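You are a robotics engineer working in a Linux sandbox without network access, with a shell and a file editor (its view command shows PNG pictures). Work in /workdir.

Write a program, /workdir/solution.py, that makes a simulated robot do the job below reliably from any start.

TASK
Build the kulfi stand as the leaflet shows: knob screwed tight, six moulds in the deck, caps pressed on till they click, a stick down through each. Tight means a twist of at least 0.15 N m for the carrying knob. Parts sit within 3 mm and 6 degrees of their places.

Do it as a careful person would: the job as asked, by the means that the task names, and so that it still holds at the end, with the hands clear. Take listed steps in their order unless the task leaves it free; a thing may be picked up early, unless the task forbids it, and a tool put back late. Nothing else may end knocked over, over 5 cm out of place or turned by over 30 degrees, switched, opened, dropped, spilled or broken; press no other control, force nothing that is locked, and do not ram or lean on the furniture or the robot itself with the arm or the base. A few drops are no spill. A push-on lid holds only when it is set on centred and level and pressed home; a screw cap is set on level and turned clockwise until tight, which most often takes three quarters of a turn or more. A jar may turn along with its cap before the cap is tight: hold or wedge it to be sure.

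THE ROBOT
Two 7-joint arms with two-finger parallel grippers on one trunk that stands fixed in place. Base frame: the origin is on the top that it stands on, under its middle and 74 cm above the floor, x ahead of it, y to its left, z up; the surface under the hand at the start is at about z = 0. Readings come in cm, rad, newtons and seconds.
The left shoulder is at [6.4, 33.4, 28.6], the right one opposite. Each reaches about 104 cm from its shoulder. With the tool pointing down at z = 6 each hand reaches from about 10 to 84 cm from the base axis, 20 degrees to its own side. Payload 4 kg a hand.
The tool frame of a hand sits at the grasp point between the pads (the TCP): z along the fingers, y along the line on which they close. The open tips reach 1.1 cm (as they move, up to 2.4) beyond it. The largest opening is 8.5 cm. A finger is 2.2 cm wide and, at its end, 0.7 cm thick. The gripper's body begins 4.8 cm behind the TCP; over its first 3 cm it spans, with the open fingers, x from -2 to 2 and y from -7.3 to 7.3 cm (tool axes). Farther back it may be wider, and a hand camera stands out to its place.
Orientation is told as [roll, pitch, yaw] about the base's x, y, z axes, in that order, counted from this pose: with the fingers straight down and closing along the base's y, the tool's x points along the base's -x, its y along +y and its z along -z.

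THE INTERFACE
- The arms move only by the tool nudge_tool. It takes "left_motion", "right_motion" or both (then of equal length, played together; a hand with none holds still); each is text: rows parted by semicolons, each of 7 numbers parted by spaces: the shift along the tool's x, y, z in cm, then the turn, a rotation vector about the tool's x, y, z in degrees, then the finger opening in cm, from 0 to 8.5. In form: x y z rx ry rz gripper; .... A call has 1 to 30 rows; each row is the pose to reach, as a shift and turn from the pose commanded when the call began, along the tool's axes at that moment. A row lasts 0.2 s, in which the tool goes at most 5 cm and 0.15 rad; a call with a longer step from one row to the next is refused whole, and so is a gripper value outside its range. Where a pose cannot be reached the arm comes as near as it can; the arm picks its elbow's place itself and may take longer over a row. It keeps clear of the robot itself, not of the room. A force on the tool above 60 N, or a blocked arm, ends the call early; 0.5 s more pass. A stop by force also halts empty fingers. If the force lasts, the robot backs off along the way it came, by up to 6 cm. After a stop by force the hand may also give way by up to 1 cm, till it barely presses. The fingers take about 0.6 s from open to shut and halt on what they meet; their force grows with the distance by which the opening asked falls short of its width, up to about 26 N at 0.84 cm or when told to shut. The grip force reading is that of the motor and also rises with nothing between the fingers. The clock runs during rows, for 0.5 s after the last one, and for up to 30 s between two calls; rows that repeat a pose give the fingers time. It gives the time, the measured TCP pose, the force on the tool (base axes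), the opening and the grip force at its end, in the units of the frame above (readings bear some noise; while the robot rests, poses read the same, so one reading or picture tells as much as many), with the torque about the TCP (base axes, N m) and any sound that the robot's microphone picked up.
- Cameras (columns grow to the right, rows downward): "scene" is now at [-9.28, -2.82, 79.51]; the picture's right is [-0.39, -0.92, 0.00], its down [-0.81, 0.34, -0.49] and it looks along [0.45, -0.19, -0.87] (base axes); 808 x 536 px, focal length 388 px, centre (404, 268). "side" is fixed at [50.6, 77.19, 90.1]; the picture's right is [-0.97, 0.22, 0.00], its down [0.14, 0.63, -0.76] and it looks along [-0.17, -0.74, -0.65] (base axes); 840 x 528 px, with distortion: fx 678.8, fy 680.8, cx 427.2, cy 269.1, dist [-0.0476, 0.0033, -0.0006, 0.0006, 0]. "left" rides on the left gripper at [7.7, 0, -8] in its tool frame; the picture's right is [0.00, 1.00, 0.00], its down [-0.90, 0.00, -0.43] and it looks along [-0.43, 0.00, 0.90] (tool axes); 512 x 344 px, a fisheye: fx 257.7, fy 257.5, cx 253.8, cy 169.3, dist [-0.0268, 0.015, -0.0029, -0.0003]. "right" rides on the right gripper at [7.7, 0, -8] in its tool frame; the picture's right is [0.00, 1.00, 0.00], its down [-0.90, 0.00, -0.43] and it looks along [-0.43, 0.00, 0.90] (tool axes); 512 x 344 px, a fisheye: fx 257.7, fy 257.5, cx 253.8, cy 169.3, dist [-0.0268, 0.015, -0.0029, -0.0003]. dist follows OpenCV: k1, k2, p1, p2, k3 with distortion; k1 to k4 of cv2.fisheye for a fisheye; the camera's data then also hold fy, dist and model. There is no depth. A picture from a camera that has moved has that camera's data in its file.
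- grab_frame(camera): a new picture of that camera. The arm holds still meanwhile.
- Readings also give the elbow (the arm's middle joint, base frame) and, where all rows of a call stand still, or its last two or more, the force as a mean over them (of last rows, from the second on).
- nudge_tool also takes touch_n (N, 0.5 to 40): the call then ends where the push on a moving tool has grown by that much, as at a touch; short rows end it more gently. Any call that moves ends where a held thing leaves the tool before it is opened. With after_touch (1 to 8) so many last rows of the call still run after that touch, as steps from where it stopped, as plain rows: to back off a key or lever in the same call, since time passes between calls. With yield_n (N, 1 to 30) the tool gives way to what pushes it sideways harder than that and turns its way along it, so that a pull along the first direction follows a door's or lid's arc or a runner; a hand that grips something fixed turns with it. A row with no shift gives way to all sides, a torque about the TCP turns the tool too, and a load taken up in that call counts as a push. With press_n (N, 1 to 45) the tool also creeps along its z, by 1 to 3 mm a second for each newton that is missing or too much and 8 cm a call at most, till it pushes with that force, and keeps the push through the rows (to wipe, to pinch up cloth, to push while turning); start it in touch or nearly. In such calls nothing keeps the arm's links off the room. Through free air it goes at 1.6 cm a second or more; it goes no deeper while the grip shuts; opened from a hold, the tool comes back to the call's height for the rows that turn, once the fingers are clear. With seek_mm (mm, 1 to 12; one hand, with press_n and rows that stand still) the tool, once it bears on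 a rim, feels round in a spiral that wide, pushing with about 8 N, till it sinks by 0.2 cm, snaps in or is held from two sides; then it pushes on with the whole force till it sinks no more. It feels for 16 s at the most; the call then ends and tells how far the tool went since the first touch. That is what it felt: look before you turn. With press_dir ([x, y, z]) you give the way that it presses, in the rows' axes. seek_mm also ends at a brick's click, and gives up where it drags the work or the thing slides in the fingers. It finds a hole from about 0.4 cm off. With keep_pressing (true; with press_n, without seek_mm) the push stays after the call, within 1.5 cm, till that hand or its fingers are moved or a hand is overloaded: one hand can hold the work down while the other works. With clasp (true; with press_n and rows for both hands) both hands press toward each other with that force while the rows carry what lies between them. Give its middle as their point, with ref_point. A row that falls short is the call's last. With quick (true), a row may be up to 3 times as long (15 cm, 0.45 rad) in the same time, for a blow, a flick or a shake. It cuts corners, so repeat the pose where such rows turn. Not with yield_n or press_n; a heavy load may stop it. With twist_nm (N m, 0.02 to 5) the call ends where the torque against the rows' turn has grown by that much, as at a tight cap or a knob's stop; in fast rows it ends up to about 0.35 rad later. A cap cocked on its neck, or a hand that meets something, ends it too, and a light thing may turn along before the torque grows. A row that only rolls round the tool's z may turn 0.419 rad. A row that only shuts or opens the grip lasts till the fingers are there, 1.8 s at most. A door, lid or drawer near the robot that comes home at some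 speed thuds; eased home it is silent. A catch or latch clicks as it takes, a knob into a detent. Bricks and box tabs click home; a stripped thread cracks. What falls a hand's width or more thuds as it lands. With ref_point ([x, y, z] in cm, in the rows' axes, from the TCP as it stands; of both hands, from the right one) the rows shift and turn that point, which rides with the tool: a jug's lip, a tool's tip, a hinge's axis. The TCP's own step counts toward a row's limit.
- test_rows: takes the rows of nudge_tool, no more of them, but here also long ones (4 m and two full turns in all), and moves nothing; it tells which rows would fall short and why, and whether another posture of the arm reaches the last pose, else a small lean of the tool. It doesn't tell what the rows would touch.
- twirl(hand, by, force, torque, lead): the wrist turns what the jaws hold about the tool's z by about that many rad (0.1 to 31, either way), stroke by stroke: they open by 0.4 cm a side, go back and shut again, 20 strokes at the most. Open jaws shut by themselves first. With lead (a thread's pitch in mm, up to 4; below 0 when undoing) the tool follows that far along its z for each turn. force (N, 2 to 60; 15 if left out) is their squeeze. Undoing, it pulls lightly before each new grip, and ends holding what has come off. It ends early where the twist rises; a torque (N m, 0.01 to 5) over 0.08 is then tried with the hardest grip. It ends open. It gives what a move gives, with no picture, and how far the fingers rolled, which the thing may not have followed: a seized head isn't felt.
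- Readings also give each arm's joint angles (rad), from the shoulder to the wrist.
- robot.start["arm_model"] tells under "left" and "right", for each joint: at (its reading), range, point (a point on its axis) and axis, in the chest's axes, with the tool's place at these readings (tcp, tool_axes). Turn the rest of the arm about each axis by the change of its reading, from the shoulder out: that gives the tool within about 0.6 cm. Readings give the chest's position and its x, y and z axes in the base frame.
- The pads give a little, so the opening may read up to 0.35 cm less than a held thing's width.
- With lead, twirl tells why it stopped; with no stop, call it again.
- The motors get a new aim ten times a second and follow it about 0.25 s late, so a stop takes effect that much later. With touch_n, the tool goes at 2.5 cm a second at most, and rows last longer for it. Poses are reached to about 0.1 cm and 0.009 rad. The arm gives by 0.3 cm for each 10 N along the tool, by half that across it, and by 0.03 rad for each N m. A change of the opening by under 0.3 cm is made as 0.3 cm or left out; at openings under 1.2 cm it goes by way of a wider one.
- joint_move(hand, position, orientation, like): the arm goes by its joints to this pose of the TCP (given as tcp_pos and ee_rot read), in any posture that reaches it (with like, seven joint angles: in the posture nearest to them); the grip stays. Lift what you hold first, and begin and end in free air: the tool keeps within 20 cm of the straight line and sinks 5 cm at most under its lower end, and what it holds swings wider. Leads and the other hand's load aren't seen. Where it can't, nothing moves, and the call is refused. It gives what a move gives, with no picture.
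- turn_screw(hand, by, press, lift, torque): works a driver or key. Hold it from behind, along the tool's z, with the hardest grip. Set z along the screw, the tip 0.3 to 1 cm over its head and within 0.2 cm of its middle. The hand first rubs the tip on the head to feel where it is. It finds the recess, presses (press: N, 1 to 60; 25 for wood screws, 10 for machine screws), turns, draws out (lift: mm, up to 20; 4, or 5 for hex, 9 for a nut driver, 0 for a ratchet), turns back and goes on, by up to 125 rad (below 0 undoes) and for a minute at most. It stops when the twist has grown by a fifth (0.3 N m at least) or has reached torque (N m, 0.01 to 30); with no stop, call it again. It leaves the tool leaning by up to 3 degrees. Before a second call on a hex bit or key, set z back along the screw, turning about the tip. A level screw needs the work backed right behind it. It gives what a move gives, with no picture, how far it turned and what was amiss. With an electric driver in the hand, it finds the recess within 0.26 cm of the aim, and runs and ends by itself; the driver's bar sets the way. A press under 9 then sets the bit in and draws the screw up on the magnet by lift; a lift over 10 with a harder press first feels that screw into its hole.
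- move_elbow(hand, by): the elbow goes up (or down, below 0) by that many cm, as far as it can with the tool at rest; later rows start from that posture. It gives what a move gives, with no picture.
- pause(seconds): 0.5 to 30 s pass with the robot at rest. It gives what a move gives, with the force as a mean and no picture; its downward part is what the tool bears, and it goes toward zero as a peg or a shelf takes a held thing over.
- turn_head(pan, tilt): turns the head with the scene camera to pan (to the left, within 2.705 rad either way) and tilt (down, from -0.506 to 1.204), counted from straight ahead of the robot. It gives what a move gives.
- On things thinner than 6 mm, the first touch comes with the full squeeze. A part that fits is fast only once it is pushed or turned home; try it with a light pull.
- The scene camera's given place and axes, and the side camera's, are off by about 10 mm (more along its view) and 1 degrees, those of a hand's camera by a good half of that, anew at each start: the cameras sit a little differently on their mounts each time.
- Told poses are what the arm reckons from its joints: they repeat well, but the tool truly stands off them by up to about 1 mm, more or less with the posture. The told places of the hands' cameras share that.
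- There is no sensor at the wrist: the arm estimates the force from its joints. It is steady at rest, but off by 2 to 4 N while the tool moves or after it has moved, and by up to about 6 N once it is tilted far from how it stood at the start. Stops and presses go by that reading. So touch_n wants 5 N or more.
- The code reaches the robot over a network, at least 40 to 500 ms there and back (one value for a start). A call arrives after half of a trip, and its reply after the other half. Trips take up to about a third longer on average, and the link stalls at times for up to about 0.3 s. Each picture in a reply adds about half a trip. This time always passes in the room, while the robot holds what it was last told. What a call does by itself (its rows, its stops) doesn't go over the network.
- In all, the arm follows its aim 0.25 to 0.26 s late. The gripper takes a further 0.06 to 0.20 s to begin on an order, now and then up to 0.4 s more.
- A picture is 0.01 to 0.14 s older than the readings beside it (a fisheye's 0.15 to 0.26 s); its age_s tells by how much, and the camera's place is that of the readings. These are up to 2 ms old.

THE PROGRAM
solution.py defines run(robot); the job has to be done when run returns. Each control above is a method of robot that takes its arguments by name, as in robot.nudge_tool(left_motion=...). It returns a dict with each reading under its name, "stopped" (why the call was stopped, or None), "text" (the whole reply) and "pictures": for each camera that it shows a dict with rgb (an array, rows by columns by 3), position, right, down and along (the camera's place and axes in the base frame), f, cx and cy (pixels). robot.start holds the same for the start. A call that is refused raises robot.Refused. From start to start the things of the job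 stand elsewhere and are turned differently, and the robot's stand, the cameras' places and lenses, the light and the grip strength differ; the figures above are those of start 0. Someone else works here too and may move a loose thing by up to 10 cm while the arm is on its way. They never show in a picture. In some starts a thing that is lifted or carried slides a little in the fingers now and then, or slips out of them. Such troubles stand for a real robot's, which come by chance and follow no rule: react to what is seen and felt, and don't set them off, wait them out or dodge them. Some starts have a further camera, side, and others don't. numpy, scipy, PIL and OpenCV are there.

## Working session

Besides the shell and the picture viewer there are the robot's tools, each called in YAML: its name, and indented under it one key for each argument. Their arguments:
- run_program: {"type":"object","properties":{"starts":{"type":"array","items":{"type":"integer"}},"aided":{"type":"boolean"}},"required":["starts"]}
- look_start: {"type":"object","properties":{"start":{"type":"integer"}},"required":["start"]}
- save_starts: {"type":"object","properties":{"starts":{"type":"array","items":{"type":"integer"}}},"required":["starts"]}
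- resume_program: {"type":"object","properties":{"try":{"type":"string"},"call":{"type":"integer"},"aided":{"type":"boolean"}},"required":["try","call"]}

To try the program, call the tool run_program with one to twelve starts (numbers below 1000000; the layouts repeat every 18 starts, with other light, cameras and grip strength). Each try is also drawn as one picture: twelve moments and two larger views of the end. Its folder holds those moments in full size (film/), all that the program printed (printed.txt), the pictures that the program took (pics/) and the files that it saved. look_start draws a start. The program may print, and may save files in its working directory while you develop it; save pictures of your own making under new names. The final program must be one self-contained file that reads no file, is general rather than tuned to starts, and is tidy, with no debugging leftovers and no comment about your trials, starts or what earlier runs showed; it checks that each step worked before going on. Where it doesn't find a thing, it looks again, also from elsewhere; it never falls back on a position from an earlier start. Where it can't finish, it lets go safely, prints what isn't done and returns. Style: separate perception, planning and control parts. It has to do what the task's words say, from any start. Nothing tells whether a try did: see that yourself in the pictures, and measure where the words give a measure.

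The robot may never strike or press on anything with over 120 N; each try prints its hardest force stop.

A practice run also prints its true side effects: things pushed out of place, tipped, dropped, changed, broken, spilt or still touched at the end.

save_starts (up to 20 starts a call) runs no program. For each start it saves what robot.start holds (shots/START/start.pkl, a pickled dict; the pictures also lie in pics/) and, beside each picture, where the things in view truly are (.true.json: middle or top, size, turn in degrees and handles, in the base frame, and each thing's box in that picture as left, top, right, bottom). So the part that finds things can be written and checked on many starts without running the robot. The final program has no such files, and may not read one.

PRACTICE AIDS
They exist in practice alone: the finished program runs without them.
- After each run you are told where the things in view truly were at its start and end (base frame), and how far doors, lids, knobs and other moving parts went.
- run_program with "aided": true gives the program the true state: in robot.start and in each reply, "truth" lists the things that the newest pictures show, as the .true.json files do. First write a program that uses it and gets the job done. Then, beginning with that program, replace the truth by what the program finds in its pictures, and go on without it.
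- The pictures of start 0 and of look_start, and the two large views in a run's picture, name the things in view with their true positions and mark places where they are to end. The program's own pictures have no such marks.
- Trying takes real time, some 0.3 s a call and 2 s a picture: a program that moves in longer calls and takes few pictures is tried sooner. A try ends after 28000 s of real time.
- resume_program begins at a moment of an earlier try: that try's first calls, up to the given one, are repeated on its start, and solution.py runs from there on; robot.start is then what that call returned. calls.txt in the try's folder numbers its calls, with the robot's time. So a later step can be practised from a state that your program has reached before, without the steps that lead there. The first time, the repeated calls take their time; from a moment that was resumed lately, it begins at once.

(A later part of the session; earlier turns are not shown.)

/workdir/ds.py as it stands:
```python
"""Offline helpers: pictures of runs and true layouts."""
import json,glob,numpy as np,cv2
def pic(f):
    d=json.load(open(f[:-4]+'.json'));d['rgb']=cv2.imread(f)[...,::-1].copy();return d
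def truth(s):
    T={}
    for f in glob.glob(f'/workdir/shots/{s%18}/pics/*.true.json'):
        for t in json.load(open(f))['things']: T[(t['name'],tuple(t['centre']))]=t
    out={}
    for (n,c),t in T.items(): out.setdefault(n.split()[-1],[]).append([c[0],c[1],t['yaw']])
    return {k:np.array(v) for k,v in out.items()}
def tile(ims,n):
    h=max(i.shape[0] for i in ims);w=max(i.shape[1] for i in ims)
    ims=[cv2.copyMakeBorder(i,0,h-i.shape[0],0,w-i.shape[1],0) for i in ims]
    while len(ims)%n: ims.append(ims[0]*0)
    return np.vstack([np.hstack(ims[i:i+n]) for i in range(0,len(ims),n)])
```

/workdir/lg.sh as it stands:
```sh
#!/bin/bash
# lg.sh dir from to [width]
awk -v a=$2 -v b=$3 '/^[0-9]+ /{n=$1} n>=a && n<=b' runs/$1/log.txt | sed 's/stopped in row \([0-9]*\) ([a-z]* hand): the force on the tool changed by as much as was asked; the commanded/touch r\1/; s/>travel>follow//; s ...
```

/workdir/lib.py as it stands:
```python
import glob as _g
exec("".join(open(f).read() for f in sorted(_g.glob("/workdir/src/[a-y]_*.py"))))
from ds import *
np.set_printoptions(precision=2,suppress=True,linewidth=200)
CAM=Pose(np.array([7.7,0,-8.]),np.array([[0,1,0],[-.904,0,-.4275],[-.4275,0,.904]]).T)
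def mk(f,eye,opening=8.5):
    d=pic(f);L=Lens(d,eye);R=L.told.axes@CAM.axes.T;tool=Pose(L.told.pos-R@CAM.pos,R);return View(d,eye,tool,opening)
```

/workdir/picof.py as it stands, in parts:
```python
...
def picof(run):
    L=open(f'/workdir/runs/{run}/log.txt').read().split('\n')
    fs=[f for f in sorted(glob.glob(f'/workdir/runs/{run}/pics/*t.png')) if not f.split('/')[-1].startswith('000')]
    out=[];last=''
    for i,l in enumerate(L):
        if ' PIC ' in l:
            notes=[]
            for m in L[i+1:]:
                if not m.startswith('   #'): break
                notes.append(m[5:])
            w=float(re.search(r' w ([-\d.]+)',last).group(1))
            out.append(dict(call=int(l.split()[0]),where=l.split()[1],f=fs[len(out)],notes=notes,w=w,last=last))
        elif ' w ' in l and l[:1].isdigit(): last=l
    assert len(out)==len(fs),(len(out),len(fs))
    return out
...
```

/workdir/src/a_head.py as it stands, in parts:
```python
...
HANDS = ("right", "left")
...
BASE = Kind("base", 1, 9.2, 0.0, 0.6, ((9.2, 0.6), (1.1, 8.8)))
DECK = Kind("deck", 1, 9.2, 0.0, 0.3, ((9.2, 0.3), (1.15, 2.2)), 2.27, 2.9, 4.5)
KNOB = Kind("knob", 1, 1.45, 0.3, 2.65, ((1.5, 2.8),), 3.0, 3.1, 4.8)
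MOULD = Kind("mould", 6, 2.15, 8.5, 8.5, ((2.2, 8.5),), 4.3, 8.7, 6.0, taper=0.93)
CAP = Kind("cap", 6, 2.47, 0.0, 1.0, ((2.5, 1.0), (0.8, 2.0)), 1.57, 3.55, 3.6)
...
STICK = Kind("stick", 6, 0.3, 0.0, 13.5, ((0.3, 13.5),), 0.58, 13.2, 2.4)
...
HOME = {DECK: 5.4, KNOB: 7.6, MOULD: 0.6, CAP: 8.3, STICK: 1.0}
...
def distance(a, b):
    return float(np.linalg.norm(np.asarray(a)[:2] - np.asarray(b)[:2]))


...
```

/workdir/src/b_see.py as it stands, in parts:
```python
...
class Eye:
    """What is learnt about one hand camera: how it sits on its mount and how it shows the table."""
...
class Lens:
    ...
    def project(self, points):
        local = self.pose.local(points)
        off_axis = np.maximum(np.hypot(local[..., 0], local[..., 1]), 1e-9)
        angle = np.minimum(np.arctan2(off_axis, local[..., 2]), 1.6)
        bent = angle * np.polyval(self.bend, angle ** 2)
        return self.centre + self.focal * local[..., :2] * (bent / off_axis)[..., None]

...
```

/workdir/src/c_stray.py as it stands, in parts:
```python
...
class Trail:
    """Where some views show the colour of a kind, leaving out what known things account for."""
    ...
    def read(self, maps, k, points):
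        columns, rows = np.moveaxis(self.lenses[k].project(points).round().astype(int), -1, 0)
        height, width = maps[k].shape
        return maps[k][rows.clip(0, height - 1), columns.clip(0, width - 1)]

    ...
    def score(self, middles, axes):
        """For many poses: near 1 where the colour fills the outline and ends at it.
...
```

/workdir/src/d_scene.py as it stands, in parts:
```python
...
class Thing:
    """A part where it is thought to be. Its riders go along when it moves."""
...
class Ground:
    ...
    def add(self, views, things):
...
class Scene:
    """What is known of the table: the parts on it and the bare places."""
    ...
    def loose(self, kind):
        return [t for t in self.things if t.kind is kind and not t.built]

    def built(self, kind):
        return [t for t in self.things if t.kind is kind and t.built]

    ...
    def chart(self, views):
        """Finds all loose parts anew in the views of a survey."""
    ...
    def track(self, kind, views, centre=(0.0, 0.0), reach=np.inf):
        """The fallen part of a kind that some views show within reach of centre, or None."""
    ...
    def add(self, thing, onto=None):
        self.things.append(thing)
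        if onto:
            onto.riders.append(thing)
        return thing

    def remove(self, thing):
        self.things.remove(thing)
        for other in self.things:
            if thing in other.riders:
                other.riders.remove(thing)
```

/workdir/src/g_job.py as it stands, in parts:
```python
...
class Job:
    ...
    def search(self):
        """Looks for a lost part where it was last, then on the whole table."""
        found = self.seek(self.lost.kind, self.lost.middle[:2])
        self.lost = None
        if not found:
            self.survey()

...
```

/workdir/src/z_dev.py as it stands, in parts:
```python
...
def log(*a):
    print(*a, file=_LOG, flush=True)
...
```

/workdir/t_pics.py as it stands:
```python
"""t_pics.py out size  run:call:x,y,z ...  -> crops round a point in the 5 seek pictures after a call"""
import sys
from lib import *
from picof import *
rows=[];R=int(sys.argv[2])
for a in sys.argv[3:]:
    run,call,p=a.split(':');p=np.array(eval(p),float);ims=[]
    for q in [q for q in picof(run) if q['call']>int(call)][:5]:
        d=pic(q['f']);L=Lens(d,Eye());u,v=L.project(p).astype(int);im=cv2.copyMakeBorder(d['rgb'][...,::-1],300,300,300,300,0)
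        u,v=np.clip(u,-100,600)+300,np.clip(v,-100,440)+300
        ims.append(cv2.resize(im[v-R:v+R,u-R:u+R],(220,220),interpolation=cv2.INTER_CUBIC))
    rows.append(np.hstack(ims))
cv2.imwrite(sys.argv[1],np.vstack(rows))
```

```bash
cd /workdir && f() { sed 's/_work2>work>//; s/>_play2>order//; s/>travel>follow//; s/fetch>//; s/_pick2>//; s/\.0,/,/g; s/, /,/g; s/ ALL.*//; s/ Mz [-0-9.]*//; s/ q3.* e[0-9]* / /; s/stopped in row \([0-9]*\) .*changed by.*commanded/touch \1/; s/ astray//; s/   # //' | cut -c1-${1:-200}; }; for s in 18 19 20 21 24 25 26 28; do echo "== $s"; grep "DROP cap\|plan cap\|track cap\|cap couldn't\|follow score 1" runs/016_start$s/log.txt | f | sed 's/plan cap mid [^ ]* axis [^ ]*/plan/; s/DROP cap mid \([^ ]*\) .*/DROP \1/' | grep -v "follow" | awk '{ if ($0 ~ /track/ && $0 ~ /axis \[0,0,1.0\]/) printf "up; "; else if ($0 ~ /DROP/) printf "%s ", $0; else print }' | head -12; echo; done; grep "follow score\|track" runs/016_start25/log.txt | sed -n 11,14p | f; python t_pics.py v/a.png 45 016_start25:626:51,-51.8,0.5
```

```text
== 18
DROP [35.31,-48.5,6.53] up; DROP [26.66,-50.07,3.51] up; DROP [30.61,-43.88,6.45] up; 
== 19
DROP [44.6,-59.81,13.69] up; DROP [46.72,-56.55,17.05] up; DROP [50.89,-31.26,6.52] up; 
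== 20
DROP [49.94,-14.01,9.32] track cap mid [48.91,-8.97,1.49] axis [0.03,-0.03,-1.0]
plan cost 1.4 right at [48.91,-8.97,2.27] twist -1.7 lean 0.00 griplean 3.10 foot [-0.02,0,0.28] stop ([60.02,-31.02,2.78],-0.04)
plan cost 2.0 left at [49.06,-9.39,2.47] twist -0.4 lean -0.25 griplean 2.85 foot [-0.33,0,0.59] stop ([45.39,22.7,2.97],-0.29)
track cap mid [45.14,24.5,1.5] axis [0.03,-0.12,-0.99]
plan cost 3.2 right at [44.19,24.25,1.9] twist -0.7 lean 1.25 griplean -1.89 foot [0.4,-0,0.9] stop ([32.27,16.57,3.56],-0.85)
!! Setback: the cap couldn't be gripped.
track cap mid [45.15,24.49,1.56] axis [-0.1,-0.1,-0.99]
plan cost -1.4 left at [45.15,24.49,2.34] twist -2.2 lean 0.00 griplean 3.00 foot [-0.07,-0,0.29] stop ([45.05,22.91,2.77],-0.14)
track cap mid [44.19,23.81,1.67] axis [0.25,-0.36,-0.9]
plan cost -1.4 left at [44.19,23.81,2.45] twist -0.7 lean 0.00 griplean 2.68 foot [-0.22,-0,0.33] stop ([45.27,20.22,2.7],-0.46)
track cap mid [43.23,19.92,2.31] axis [0.85,0.24,-0.47]
plan cost -0.7 left at [43.66,20.04,3.3] twist -2.5 lean 0.25 griplean -1.81 foot [0.68,0,0.95] stop ([42.54,20.41,3.68],-0.85)

== 21
DROP [22.08,-9.07,6.56] up; DROP [34.45,-37.09,8.6] up; DROP [35.79,-29.48,14.0] track cap mid [22.48,-43.31,1.46] axis [0.16,0.06,-0.99]
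track cap mid [22.5,-43.28,1.49] axis [0.07,0.04,-1.0]
plan cost -1.3 right at [22.54,-43.73,2.47] twist -0.9 lean -0.25 griplean 2.92 foot [-0.3,0,0.58] stop ([27.41,-0.92,3.0],-0.22)
plan cost -1.3 right at [22.94,-43.24,2.47] twist 0.6 lean -0.25 griplean 2.81 foot [-0.35,0,0.6] stop ([26.99,-0.48,2.95],-0.33)
track cap mid [26.97,-1.17,1.46] axis [0,0.06,-1.0]
plan cost -1.5 right at [26.97,-1.17,2.24] twist 0.6 lean -0.00 griplean 3.08 foot [-0.03,-0,0.28] stop ([27.01,-0.95,2.78],-0.06)
track cap mid [27.04,-1.09,1.45] axis [0.07,0.05,-1.0]
plan cost 2.4 left at [27.99,-0.84,1.85] twist -1.9 lean 1.25 griplean -1.81 foot [0.42,-0,0.94] stop ([27.78,-0.69,3.48],-0.85)
plan cost -1.5 right at [27.04,-1.09,2.23] twist -0.3 lean 0.00 griplean 3.06 foot [-0.04,-0,0.28] stop ([30.04,-0.95,2.78],-0.09)
track cap mid [29.91,-1.05,1.47] axis [0.05,0.05,-1.0]
plan cost 2.4 left at [30.81,-0.65,1.87] twist -1.8 lean 1.25 griplean -1.82 foot [0.41,-0,0.93] stop ([30.76,-0.64,3.5],-0.85)
!! Setback: the cap couldn't be gripped.

== 24
DROP [14.94,-0.66,3.56] up; DROP [22.02,-14.71,11.7] up; DROP [26.99,-29.22,12.45] up; 
== 25
DROP [51.51,-52.92,17.01] up; DROP [19.6,-55.85,3.54] up; DROP [18.46,-43.34,3.45] up; up; !! Setback: the cap couldn't be gripped.
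up; !! Setback: the cap couldn't be gripped.
up; !! Setback: the cap couldn't be gripped.
up; !! Setback: the cap couldn't be gripped.
up; !! Setback: the cap couldn't be gripped.
up; !! Setback: the cap couldn't be gripped.
up; !! Setback: the cap couldn't be gripped.
up; !! Setback: the cap couldn't be gripped.
up; !! Setback: the cap couldn't be gripped.

== 26
DROP [33.8,-49.51,8.16] track cap mid [36.39,-47.89,1.56] axis [-0.03,-0.01,1.0]
plan cost 3.9 right at [36.36,-47.38,4.81] twist -1.1 lean 0.25 griplean 0.26 foot [-0.44,-0,3.75] stop ([27.13,-54.46,3.74],0.26)
plan cost 4.3 right at [36.85,-47.7,4.81] twist -2.3 lean 0.25 griplean 0.28 foot [-0.47,0,3.75] stop ([27.14,-54.42,3.73],0.28)
plan cost 4.5 right at [36.73,-47.53,4.81] twist -1.9 lean 0.25 griplean 0.28 foot [-0.46,-0,3.75] stop ([27.14,-54.43,3.73],0.28)
plan cost 4.5 right at [36.73,-47.53,4.81] twist 1.2 lean -0.25 griplean -0.28 foot [0.46,0,3.75] stop ([27.59,-55.01,3.73],-0.28)
up; DROP [18.51,-54.97,12.56] up; DROP [14.39,-60.84,5.23] up; 
== 28
DROP [26.44,-75.65,3.51] up; DROP [9.46,-71.63,3.51] up; DROP [36,-74.68,9.47] up; 
follow score 1.24 [21.06,-55.57,0.43] [-0.05,-0.01,1.0]
track cap mid [21.06,-55.57,0.5] axis [0,0,1.0]
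follow score 1.25 [24.24,-47.93,0.34] [-0.03,-0.03,1.0]
track cap mid [24.24,-47.93,0.5] axis [0,0,1.0]
```

View /workdir/v/a.png

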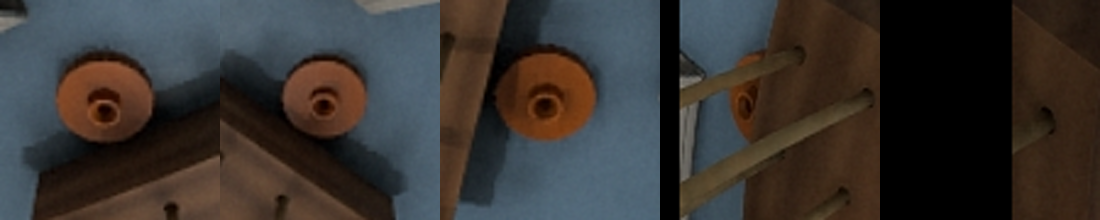

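```bash
cd /workdir && ./lg.sh 016_start25 617 626 190 | grep -v "look foot"; grep "# chart" runs/016_start25/log.txt | head -1 | grep -o "block[^;]*"; ls runs/016_start25/film | head -20; python - <<'EOF'
from picof import *
P=[q for q in picof('016_start25') if 617<=q['call']<=626];print([(q['call'],q['f']) for q in P])
import cv2,numpy as np
cv2.imwrite('/workdir/v/a.png',np.hstack([cv2.imread(q['f']) for q in P[:2]]))
EOF
```

```text
617 1198s cap>let_go>release>set_fingers>order r [35.16,-26.23,11.93] F [0,1,1] w 3.65 q3 -0.4 q7 0.4    T mould [35.4,-26.2] z0.6 y85.0 t0
618 1199s cap>let_go>rise>order r [35.17,-26.17,17.91] F [-1,-0,-1] w 3.65 q3 -0.4 q7 0.5    T mould [35.4,-26.2] z0.6 y85.0 t0
   # transfer cap mid [50.95,-51.67,0.5] axis [0,0,1] cost 13.5 right at [50.95,-51.67,3.55] twist 0.4 lean 0.00 griplean 0.00 foot [0,-0,3.55] stop None
620 1203s cap>pick>follow>order r [50.94,-51.73,15.46] F [-1,1,-1] w 3.65 q7 0.4   
   # cap at [50.95,-51.67] z0.00: [50.95,-51.74] yaw -0.000 g -0.07 sup 0.97 seen 1.00
622 1205s cap>pick>go>follow>order r [50.9,-51.72,7.56] F [0,1,2] w 3.65 q7 0.4   
   # cap at [50.95,-51.74] z0.00: [51.01,-51.8] yaw -0.000 g -0.06 sup 0.93 seen 0.99
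624 1206s cap>pick>go>follow>order r [51.02,-51.82,6] F [-2,2,1] Mz -0.14 w 3.65 q7 0.4   
625 1208s cap>pick>lower>order r [51.07,-51.83,5.78] F [-0,1,0] w 3.65 q7 0.4 {t6.0} STOP touch r4  
626 1209s cap>pick>set_fingers>order r [51.07,-51.82,5.78] F [-0,1,0] w 3.65 q7 0.4   
block [44.0, -53.2] 0.74
00_0s.png
01_63s.png
02_123s.png
03_173s.png
04_296s.png
05_456s.png
06_702s.png
07_912s.png
08_1129s.png
09_1319s.png
10_1624s.png
11_1980s.png
[(621, '/workdir/runs/016_start25/pics/488_right.png'), (623, '/workdir/runs/016_start25/pics/490_right.png')]
```

View /workdir/v/a.png

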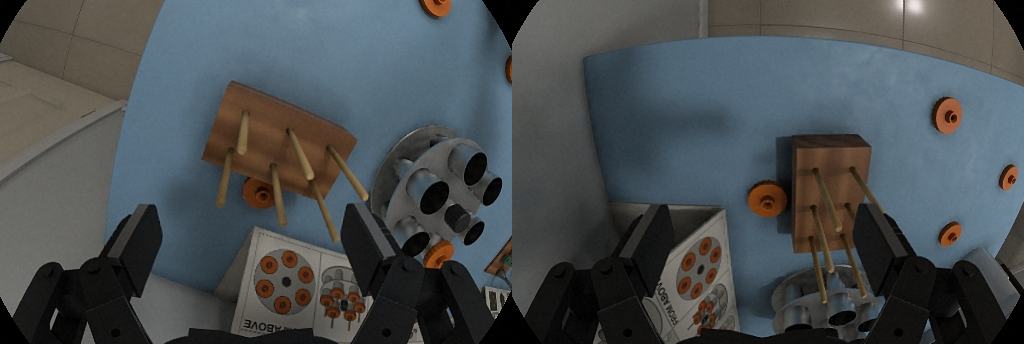

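```bash
cd /workdir && sed -i "s|fs=\[f for f in sorted(glob.glob(f'/workdir/runs/{run}/pics/\*t.png'))|fs=[f for f in sorted(glob.glob(f'/workdir/runs/{run}/pics/*t.png'),key=lambda f:int(f.split('/')[-1].split('_')[0]))|" picof.py && cat > replay.py <<'EOF'
"""Rebuilds the scene at each seek tour / survey of a logged run; cached in v/rp_RUN.pk (file names + plain data)."""
from lib import *
from picof import picof
import re,pickle,os
K={k.name:k for k in (*Scene.SOUGHT,STICK)}
def build(run):
    P={p['call']:p for p in picof(run)};L=open(f'runs/{run}/log.txt').read().split('\n')
    eyes={h:Eye() for h in HANDS};hand=lambda p:'right' if 'right' in p['f'] else 'left'
    first=[p for p in P.values() if 'begin' in p['where']];V=[mk(p['f'],eyes[hand(p)]) for p in first]
    sc=Scene();sc.chart(V);T0=[(t.kind.name,t.xy,t.yaw,t.foot,False) for t in sc.things];out=[];tour=[];truth={};kind=None;mounts={h:eyes[h].mount for h in HANDS};lasthand='right'
    for l in L:
        w=l.split()
        if l.startswith('   # DROP'): kind=w[2];truth={}
        if l.startswith('   # calibrate'):
            m=[np.array(eval(x)) for x in re.findall(r'\[.*?\]',l)]
            for hh,x in zip(('left','right') if len(m)==2 else (lasthand,),m): mounts[hh]=np.r_[x[:3],np.radians(x[3:])]
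        if l.startswith('   # recognise') or l.startswith('   # chart'):
            if kind and tour: out.append(dict(kind=kind,call=tour[0]['call'],survey='chart' in l,pics=[(p['f'],hand(p),p['w']) for p in tour],things=[(t.kind.name,t.xy,t.yaw,t.foot,t.built) for t in sc.things],truth=list(truth.values()),mounts=dict(mounts)))
            tour=[]
        if not w or not w[0].isdigit(): continue
        if 'PIC' in w:
            lasthand=w[-1]
            if ('seek>look' in w[1] or 'survey' in w[1]) and 'take_over' not in w[1]: tour.append(P[int(w[0])])
            continue
        m=re.search(r' [lr] (\[.*?\]) F .* w ([-\d.]+)',l)
        if not m: continue
        pos=np.array(eval(m[1]));k=re.search(r'fit_(\w+)',w[2]);k=k and K[k[1]]
        if ' ALL ' in l:
            for n,xy,z,y,t in re.findall(r'(\w+) (\[.*?\]) z(\[.*?\]) y([-\d.]+) t(\d+)',l.split(' ALL ')[1]): truth[n,round(eval(xy)[0]/3),round(eval(xy)[1]/3)]=(n,[*eval(xy),round(np.mean(eval(z)),1)],float(y),int(t))
        if 'pick>seize' in w[2] and float(m[2])>.3:
            c=[t for t in sc.loose(k) if distance(t.xy,pos)<3]
            if c: sc.remove(min(c,key=lambda t:distance(t.xy,pos)))
        if 'let_go>release' in w[2]:
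            xy=min(sc.built(CAP),key=lambda t:distance(t.xy,pos)).xy if k is STICK else pos[:2]
            sc.add(Thing(k,xy,0.,HOME[k],built=True))
            if k is DECK: sc.loose(BASE)[0].built=True
        if 'set_down>release' in w[2] and k in (MOULD,CAP) and False: sc.add(Thing(k,pos[:2]))
    return dict(tours=out,ground=sc.ground.__dict__,colours={h:eyes[h].table_colours for h in HANDS},first=[(p['f'],hand(p),8.5) for p in first],things0=T0)
def tours(run):
    f=f'v/rp_{run}.pk'
    if not os.path.exists(f): pickle.dump(build(run),open(f,'wb'))
    D=pickle.load(open(f,'rb'))
    for t in D['tours']:
        def load(t=t,pics=None,things=None):
            eyes={h:Eye() for h in HANDS}
            for h in HANDS: eyes[h].mount=t['mounts'][h];eyes[h].table_colours=list(D['colours'][h])
            sc=Scene();sc.ground.__dict__.update(D['ground']);sc.things=[Thing(K[n],xy,yaw,foot,built) for n,xy,yaw,foot,built in things or t['things']]
            return sc,[mk(f,eyes[h],w) for f,h,w in pics or t['pics']]
        t['load']=load;t['first']=lambda load=load:load(pics=D['first'],things=D['things0']);yield t
if __name__=='__main__':
    import sys
    for r in sys.argv[1:]: print(r,[(t['call'],t['kind'][0]+'S'*t['survey']) for t in tours(r)][:60])
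EOF
(python replay.py 016_start{18,19,20,21,22,23} > v/o1 2>&1 & python replay.py 016_start{24,25,26,27,28,29} > v/o2 2>&1; wait); cat v/o1 v/o2 | sed "s/[(),']//g" | cut -c1-330
```

```text
016_start18 [164 m 177 mS 206 mS 229 m 287 m 389 c 437 c 484 c 560 s 799 s 810 s 1053 s 1064 s]
016_start19 [94 k 201 m 213 m 237 m 280 m 308 m 319 m 342 m 402 m 426 m 464 m 489 m 584 c 633 c 680 c 759 s 816 s 829 sS 858 sS 881 s 893 s 950 s]
016_start20 [164 m 175 m 196 m 255 m 266 m 307 m 455 c 501 c 522 c 546 c 568 c 594 c 633 c 734 s 793 s 804 s 832 s 858 s 918 s 929 s 959 s]
016_start21 [163 m 174 m 226 m 267 m 377 c 425 c 472 c 484 c 507 c 529 c 555 c 579 c 604 c 628 c 649 c 671 c 693 c 714 c 735 c 756 c 778 c 801 c 825 c 932 s 945 sS 974 sS 997 s 1038 s 1049 s 1092 s 1111 s 1165 s 1184 s 1202 s 1221 s 1239 s 1258 s 1276 s 1295 s]
016_start22 [58 d 100 k 133 k 148 k 163 k 183 k 198 k 213 k]
016_start23 [78 k 91 kS 184 k 197 kS 249 k 262 kS 306 k 332 k 368 k 404 k 417 kS 469 k 482 kS]
016_start24 [168 m 204 m 231 m 290 m 301 m 336 m 446 c 494 c 549 c 680 s 691 s 751 s 777 s 802 s 815 sS 844 sS 867 s 878 s 936 s]
016_start25 [168 m 181 mS 210 mS 234 m 259 m 318 m 341 m 438 c 485 c 529 c 541 c 631 c 652 c 673 c 694 c 715 c 736 c 757 c 778 c 812 s 854 s 894 s 949 s 962 sS 991 sS 1015 s 1027 s]
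016_start26 [81 k 196 m 207 m 249 m 311 m 332 m 460 c 484 c 529 c 573 c 656 s 696 s 709 sS 738 sS 762 s 804 s 815 s]
016_start27 [103 k 200 k 294 k 392 k 414 k 517 k 614 k 644 k]
016_start28 [59 d 186 m 247 m 268 m 392 c 436 c 484 c 605 s 618 sS 647 sS 671 s 714 s 771 s 782 s]
016_start29 [92 k 199 k 299 k 397 k 496 k 590 k 686 k 781 k]
```

```bash
cd /workdir && cat > t_tr.py <<'EOF'
from replay import *
import sys,time,lib
want=sys.argv[1].split(',');show=len(sys.argv)>3 and sys.argv[2]=='-v'
_f=Trail.follow;last=[]
def fol(s,*a):
    r=_f(s,*a);last.append(r);return r
Trail.follow=fol
for a in sys.argv[2+show:]:
    s,*calls=a.split(':');run=f'016_start{s}'
    for t in tours(run):
        if t['kind'] not in want or calls and str(t['call']) not in calls: continue
        sc,V=t['load']();k=K[t['kind']];t0=time.time()
        if hasattr(sc,'at_first'): f,FV=t['first']();sc.at_first=(FV,f.things)
        c=np.mean([v.tool.pos[:2] for v in V],axis=0);del last[:]
        th=sc.track(k,V) if t['survey'] else sc.track(k,V,c,28.)
        tr=[x for x in t['truth'] if x[0]==k.name[-5:]]
        r=last[0] if last else None
        near=min(tr,key=lambda x:distance(x[1],r[1])) if tr and r else None
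        print(s,t['call'],'S'*t['survey'],'OK ' if th else 'no ',r and '%.2f %s %s'%(r[0],r[1].round(1),r[2].round(2)),near and 'err %.1f %s'%(np.linalg.norm(near[1]-r[1]),near[1:] if np.linalg.norm(near[1]-r[1])>.6 or k is KNOB else ''),flush=True)
        if show:
            T=Trail(k,V,sc.things,sc.ground);ims=[np.vstack([(v.image[...,::-1]*110).clip(0,255),np.dstack([(m+1)*127]*3)]).astype(np.uint8) for v,m in zip(V,T.colour)]
            cv2.imwrite('v/a.png',cv2.resize(tile(ims,5),None,fx=.6,fy=.6,interpolation=cv2.INTER_AREA))
EOF
(python t_tr.py mould 18 19 20 21 > v/o1 2>&1 & python t_tr.py mould 24 25 26 28 > v/o2 2>&1; wait); cat v/o1 v/o2 | sed 's/  */ /g'
```

```text
18 164 no 0.30 [58.5 -4.8 6.1] [ 0.64 0.76 -0.12] None
18 177 S no 0.26 [63.9 0.1 9.3] [-0.63 -0.78 -0.03] None
18 206 S no 0.25 [57.3 -5.6 4.1] [-0.2 -0.97 0.17] None
18 229 no 0.41 [57. -5.9 4.7] [-0.32 -0.93 0.2 ] None
18 287 OK 0.77 [36.4 -1.1 2.5] [ 0.81 0.58 -0.03] err 0.7 ([36.3, -1.3, np.float64(1.8)], 134.0, 83)
19 201 OK 0.70 [36.4 -9.4 2.4] [0.99 0.08 0.1 ] err 0.6 
19 213 OK 0.60 [36.6 -9.4 2.2] [1. 0.05 0.08] err 0.4 
19 237 OK 0.61 [30.4 9.4 2.1] [0.01 1. 0.08] err 0.4 
19 280 OK 0.60 [36.3 -9.4 2.7] [0.98 0.04 0.21] err 0.9 ([36.4, -9.3, np.float64(1.8)], 95.0, 83)
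19 308 OK 0.81 [44.3 15.4 2.3] [0.9 0.43 0.11] err 0.5 
19 319 OK 0.76 [44.4 15.5 2.3] [0.89 0.44 0.11] err 0.5 
19 342 OK 0.62 [36.2 -9.6 2.4] [ 0.98 -0.07 0.17] err 0.7 ([36.4, -9.5, np.float64(1.8)], 89.0, 83)
19 402 OK 0.71 [10.4 -0. 2.4] [-0.7 0.7 0.14] err 0.6 
19 426 OK 0.81 [21.7 -2.9 2.2] [-0.77 0.62 0.11] err 0.5 
19 464 OK 0.77 [21.3 -3.9 2.1] [-0.94 -0.31 0.15] err 0.3 
19 489 OK 0.60 [36.3 -9.6 2.4] [ 0.99 -0.06 0.11] err 0.7 ([36.4, -9.5, np.float64(1.8)], 89.0, 83)
20 164 OK 0.85 [47.3 20.3 2.2] [0.66 0.75 0.11] err 0.5 
20 175 OK 0.87 [47.3 20.2 2.2] [0.66 0.74 0.13] err 0.4 
20 196 no 0.24 [60.9 25.4 0.4] [-0.97 -0.22 -0.12] err 14.7 ([47.2, 20.3, np.float64(1.8)], 134.0, 83)
20 255 OK 0.79 [18. 6.8 2.3] [-0.98 0.18 0.1 ] err 0.6 
20 266 OK 0.80 [18. 6.8 2.3] [-0.98 0.17 0.11] err 0.5 
20 307 no 0.07 [19.4 8.4 6.2] [-0.71 0.09 -0.69] err 4.8 ([18.1, 6.9, np.float64(1.8)], -108.0, 83)
21 163 OK 0.72 [18.4 3.5 2.2] [-0.81 0.58 0.06] err 0.4 
21 174 OK 0.77 [18.5 3.5 2.1] [-0.81 0.58 0.1 ] err 0.3 
21 226 no 0.08 [30.6 -3.6 8.3] [ 0.23 -0.97 0.1 ] err 15.5 ([18.5, 3.5, np.float64(1.8)], -137.0, 83)
21 267 no 0.27 [ 9.7 -3.8 7.8] [-0.94 0.24 -0.25] None
24 168 OK 0.83 [20.9 -4.5 2.3] [-0.5 -0.86 0.09] err 0.5 
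24 204 OK 0.78 [36. 13.9 2.1] [-0.51 -0.86 0.08] err 0.4 
24 231 no 0.31 [56.9 18.7 6.8] [ 0.83 0.55 -0.05] err 21.9 ([36.1, 14.1, np.float64(1.8)], -176.0, 83)
24 290 OK 0.86 [ 23.1 -13.1 2.3] [ 0.4 -0.91 0.09] err 0.6 ([23.2, -13.2, np.float64(1.7)], -172.0, 83)
24 301 OK 0.88 [ 23.1 -13.2 2.3] [ 0.41 -0.9 0.12] err 0.6 ([23.2, -13.2, np.float64(1.7)], -172.0, 83)
24 336 no 0.17 [12.5 7.6 8.2] [-0.95 -0.32 0.02] err 24.3 ([23.2, -13.2, np.float64(1.7)], -172.0, 83)
25 168 no 0.29 [ 41.2 -30.5 12.3] [-0.77 0.62 0.11] err 0.4 
25 181 S no 0.26 [63.6 -7.8 9.9] [-0.4 -0.91 0.06] err 31.6 ([41.5, -30.3, np.float64(12.2)], 52.0, 84)
25 210 S no 0.22 [33.3 27. 1.2] [-0.02 -0.96 0.26] err 59.0 ([41.5, -30.3, np.float64(12.2)], 52.0, 84)
25 234 OK 0.56 [ 41.4 -30.4 12.5] [-0.8 0.59 0.11] err 0.3 
25 259 no 0.09 [ 44.3 -12.6 8.8] [-0.42 -0.89 0.17] err 18.2 ([41.5, -30.3, np.float64(12.2)], 52.0, 84)
25 318 OK 0.77 [28.6 -8.1 2.2] [-0.24 0.97 0.08] err 0.4 
25 341 no 0.35 [63. -7.5 4.4] [0.93 0.35 0.04] err 34.5 ([28.6, -8.0, np.float64(1.8)], -7.0, 83)
26 196 OK 0.75 [29. 4.4 2.3] [ 0.27 0.96 -0.01] err 0.6 
26 207 OK 0.81 [29. 4.4 2.2] [0.34 0.93 0.15] err 0.5 
26 249 no 0.09 [ 37.8 -11.2 9.4] [ 0.76 -0.56 0.33] err 19.4 ([28.9, 4.3, np.float64(1.8)], 89.0, 83)
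26 311 OK 0.82 [22.5 -6.7 2.2] [-0.43 0.9 0.1 ] err 0.5 
26 332 no 0.37 [62.6 -6.2 5.4] [ 0.89 0.44 -0.06] err 40.3 ([22.5, -6.9, np.float64(1.8)], -155.0, 83)
28 186 no 0.31 [33.2 6.6 1.8] [-0. -0.96 0.29] None
28 247 OK 0.81 [ 35.9 -30.3 2.3] [-0.05 1. 0.06] err 0.5 
28 268 no 0.05 [ 47.3 -24.9 8.3] [ 0.99 -0.11 0.05] err 14.3 ([35.9, -30.4, np.float64(1.8)], 114.0, 83)
```

```bash
cd /workdir && cat > t_x.py <<'EOF'
from replay import *
t=[t for t in tours('016_start18') if t['call']==177][0];sc,V=t['load']();T=Trail(MOULD,V,sc.things,sc.ground)
m=np.array([36.3,-1.3,2.0]);a=np.array([.81,.58,.1]);print(T.score(m[None],a[None]),T.score(m[None],-a[None]*[1,1,-1]))
print([ (th.kind.name,th.xy.round()) for th in sc.things if th.kind is MOULD])
ims=[]
for v,c in zip(V,T.colour):
    u,w=v.lens.project(m).astype(int)
    if 0<u<512 and 0<w<344:
        im=np.hstack([cv2.copyMakeBorder(x.clip(0,255).astype(np.uint8),60,60,60,60,0)[w:w+120,u:u+120] for x in (v.image[...,::-1]*130,np.dstack([(c+1)*127]*3))]);ims.append(im)
cv2.imwrite('v/a.png',tile(ims,4))
EOF
python t_x.py
```

```text
[-0.32] [-0.31]
[('mould', array([32.,  1.])), ('mould', array([26., -3.])), ('mould', array([  8., -14.])), ('mould', array([10.,  3.])), ('mould', array([ 44., -20.]))]
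```

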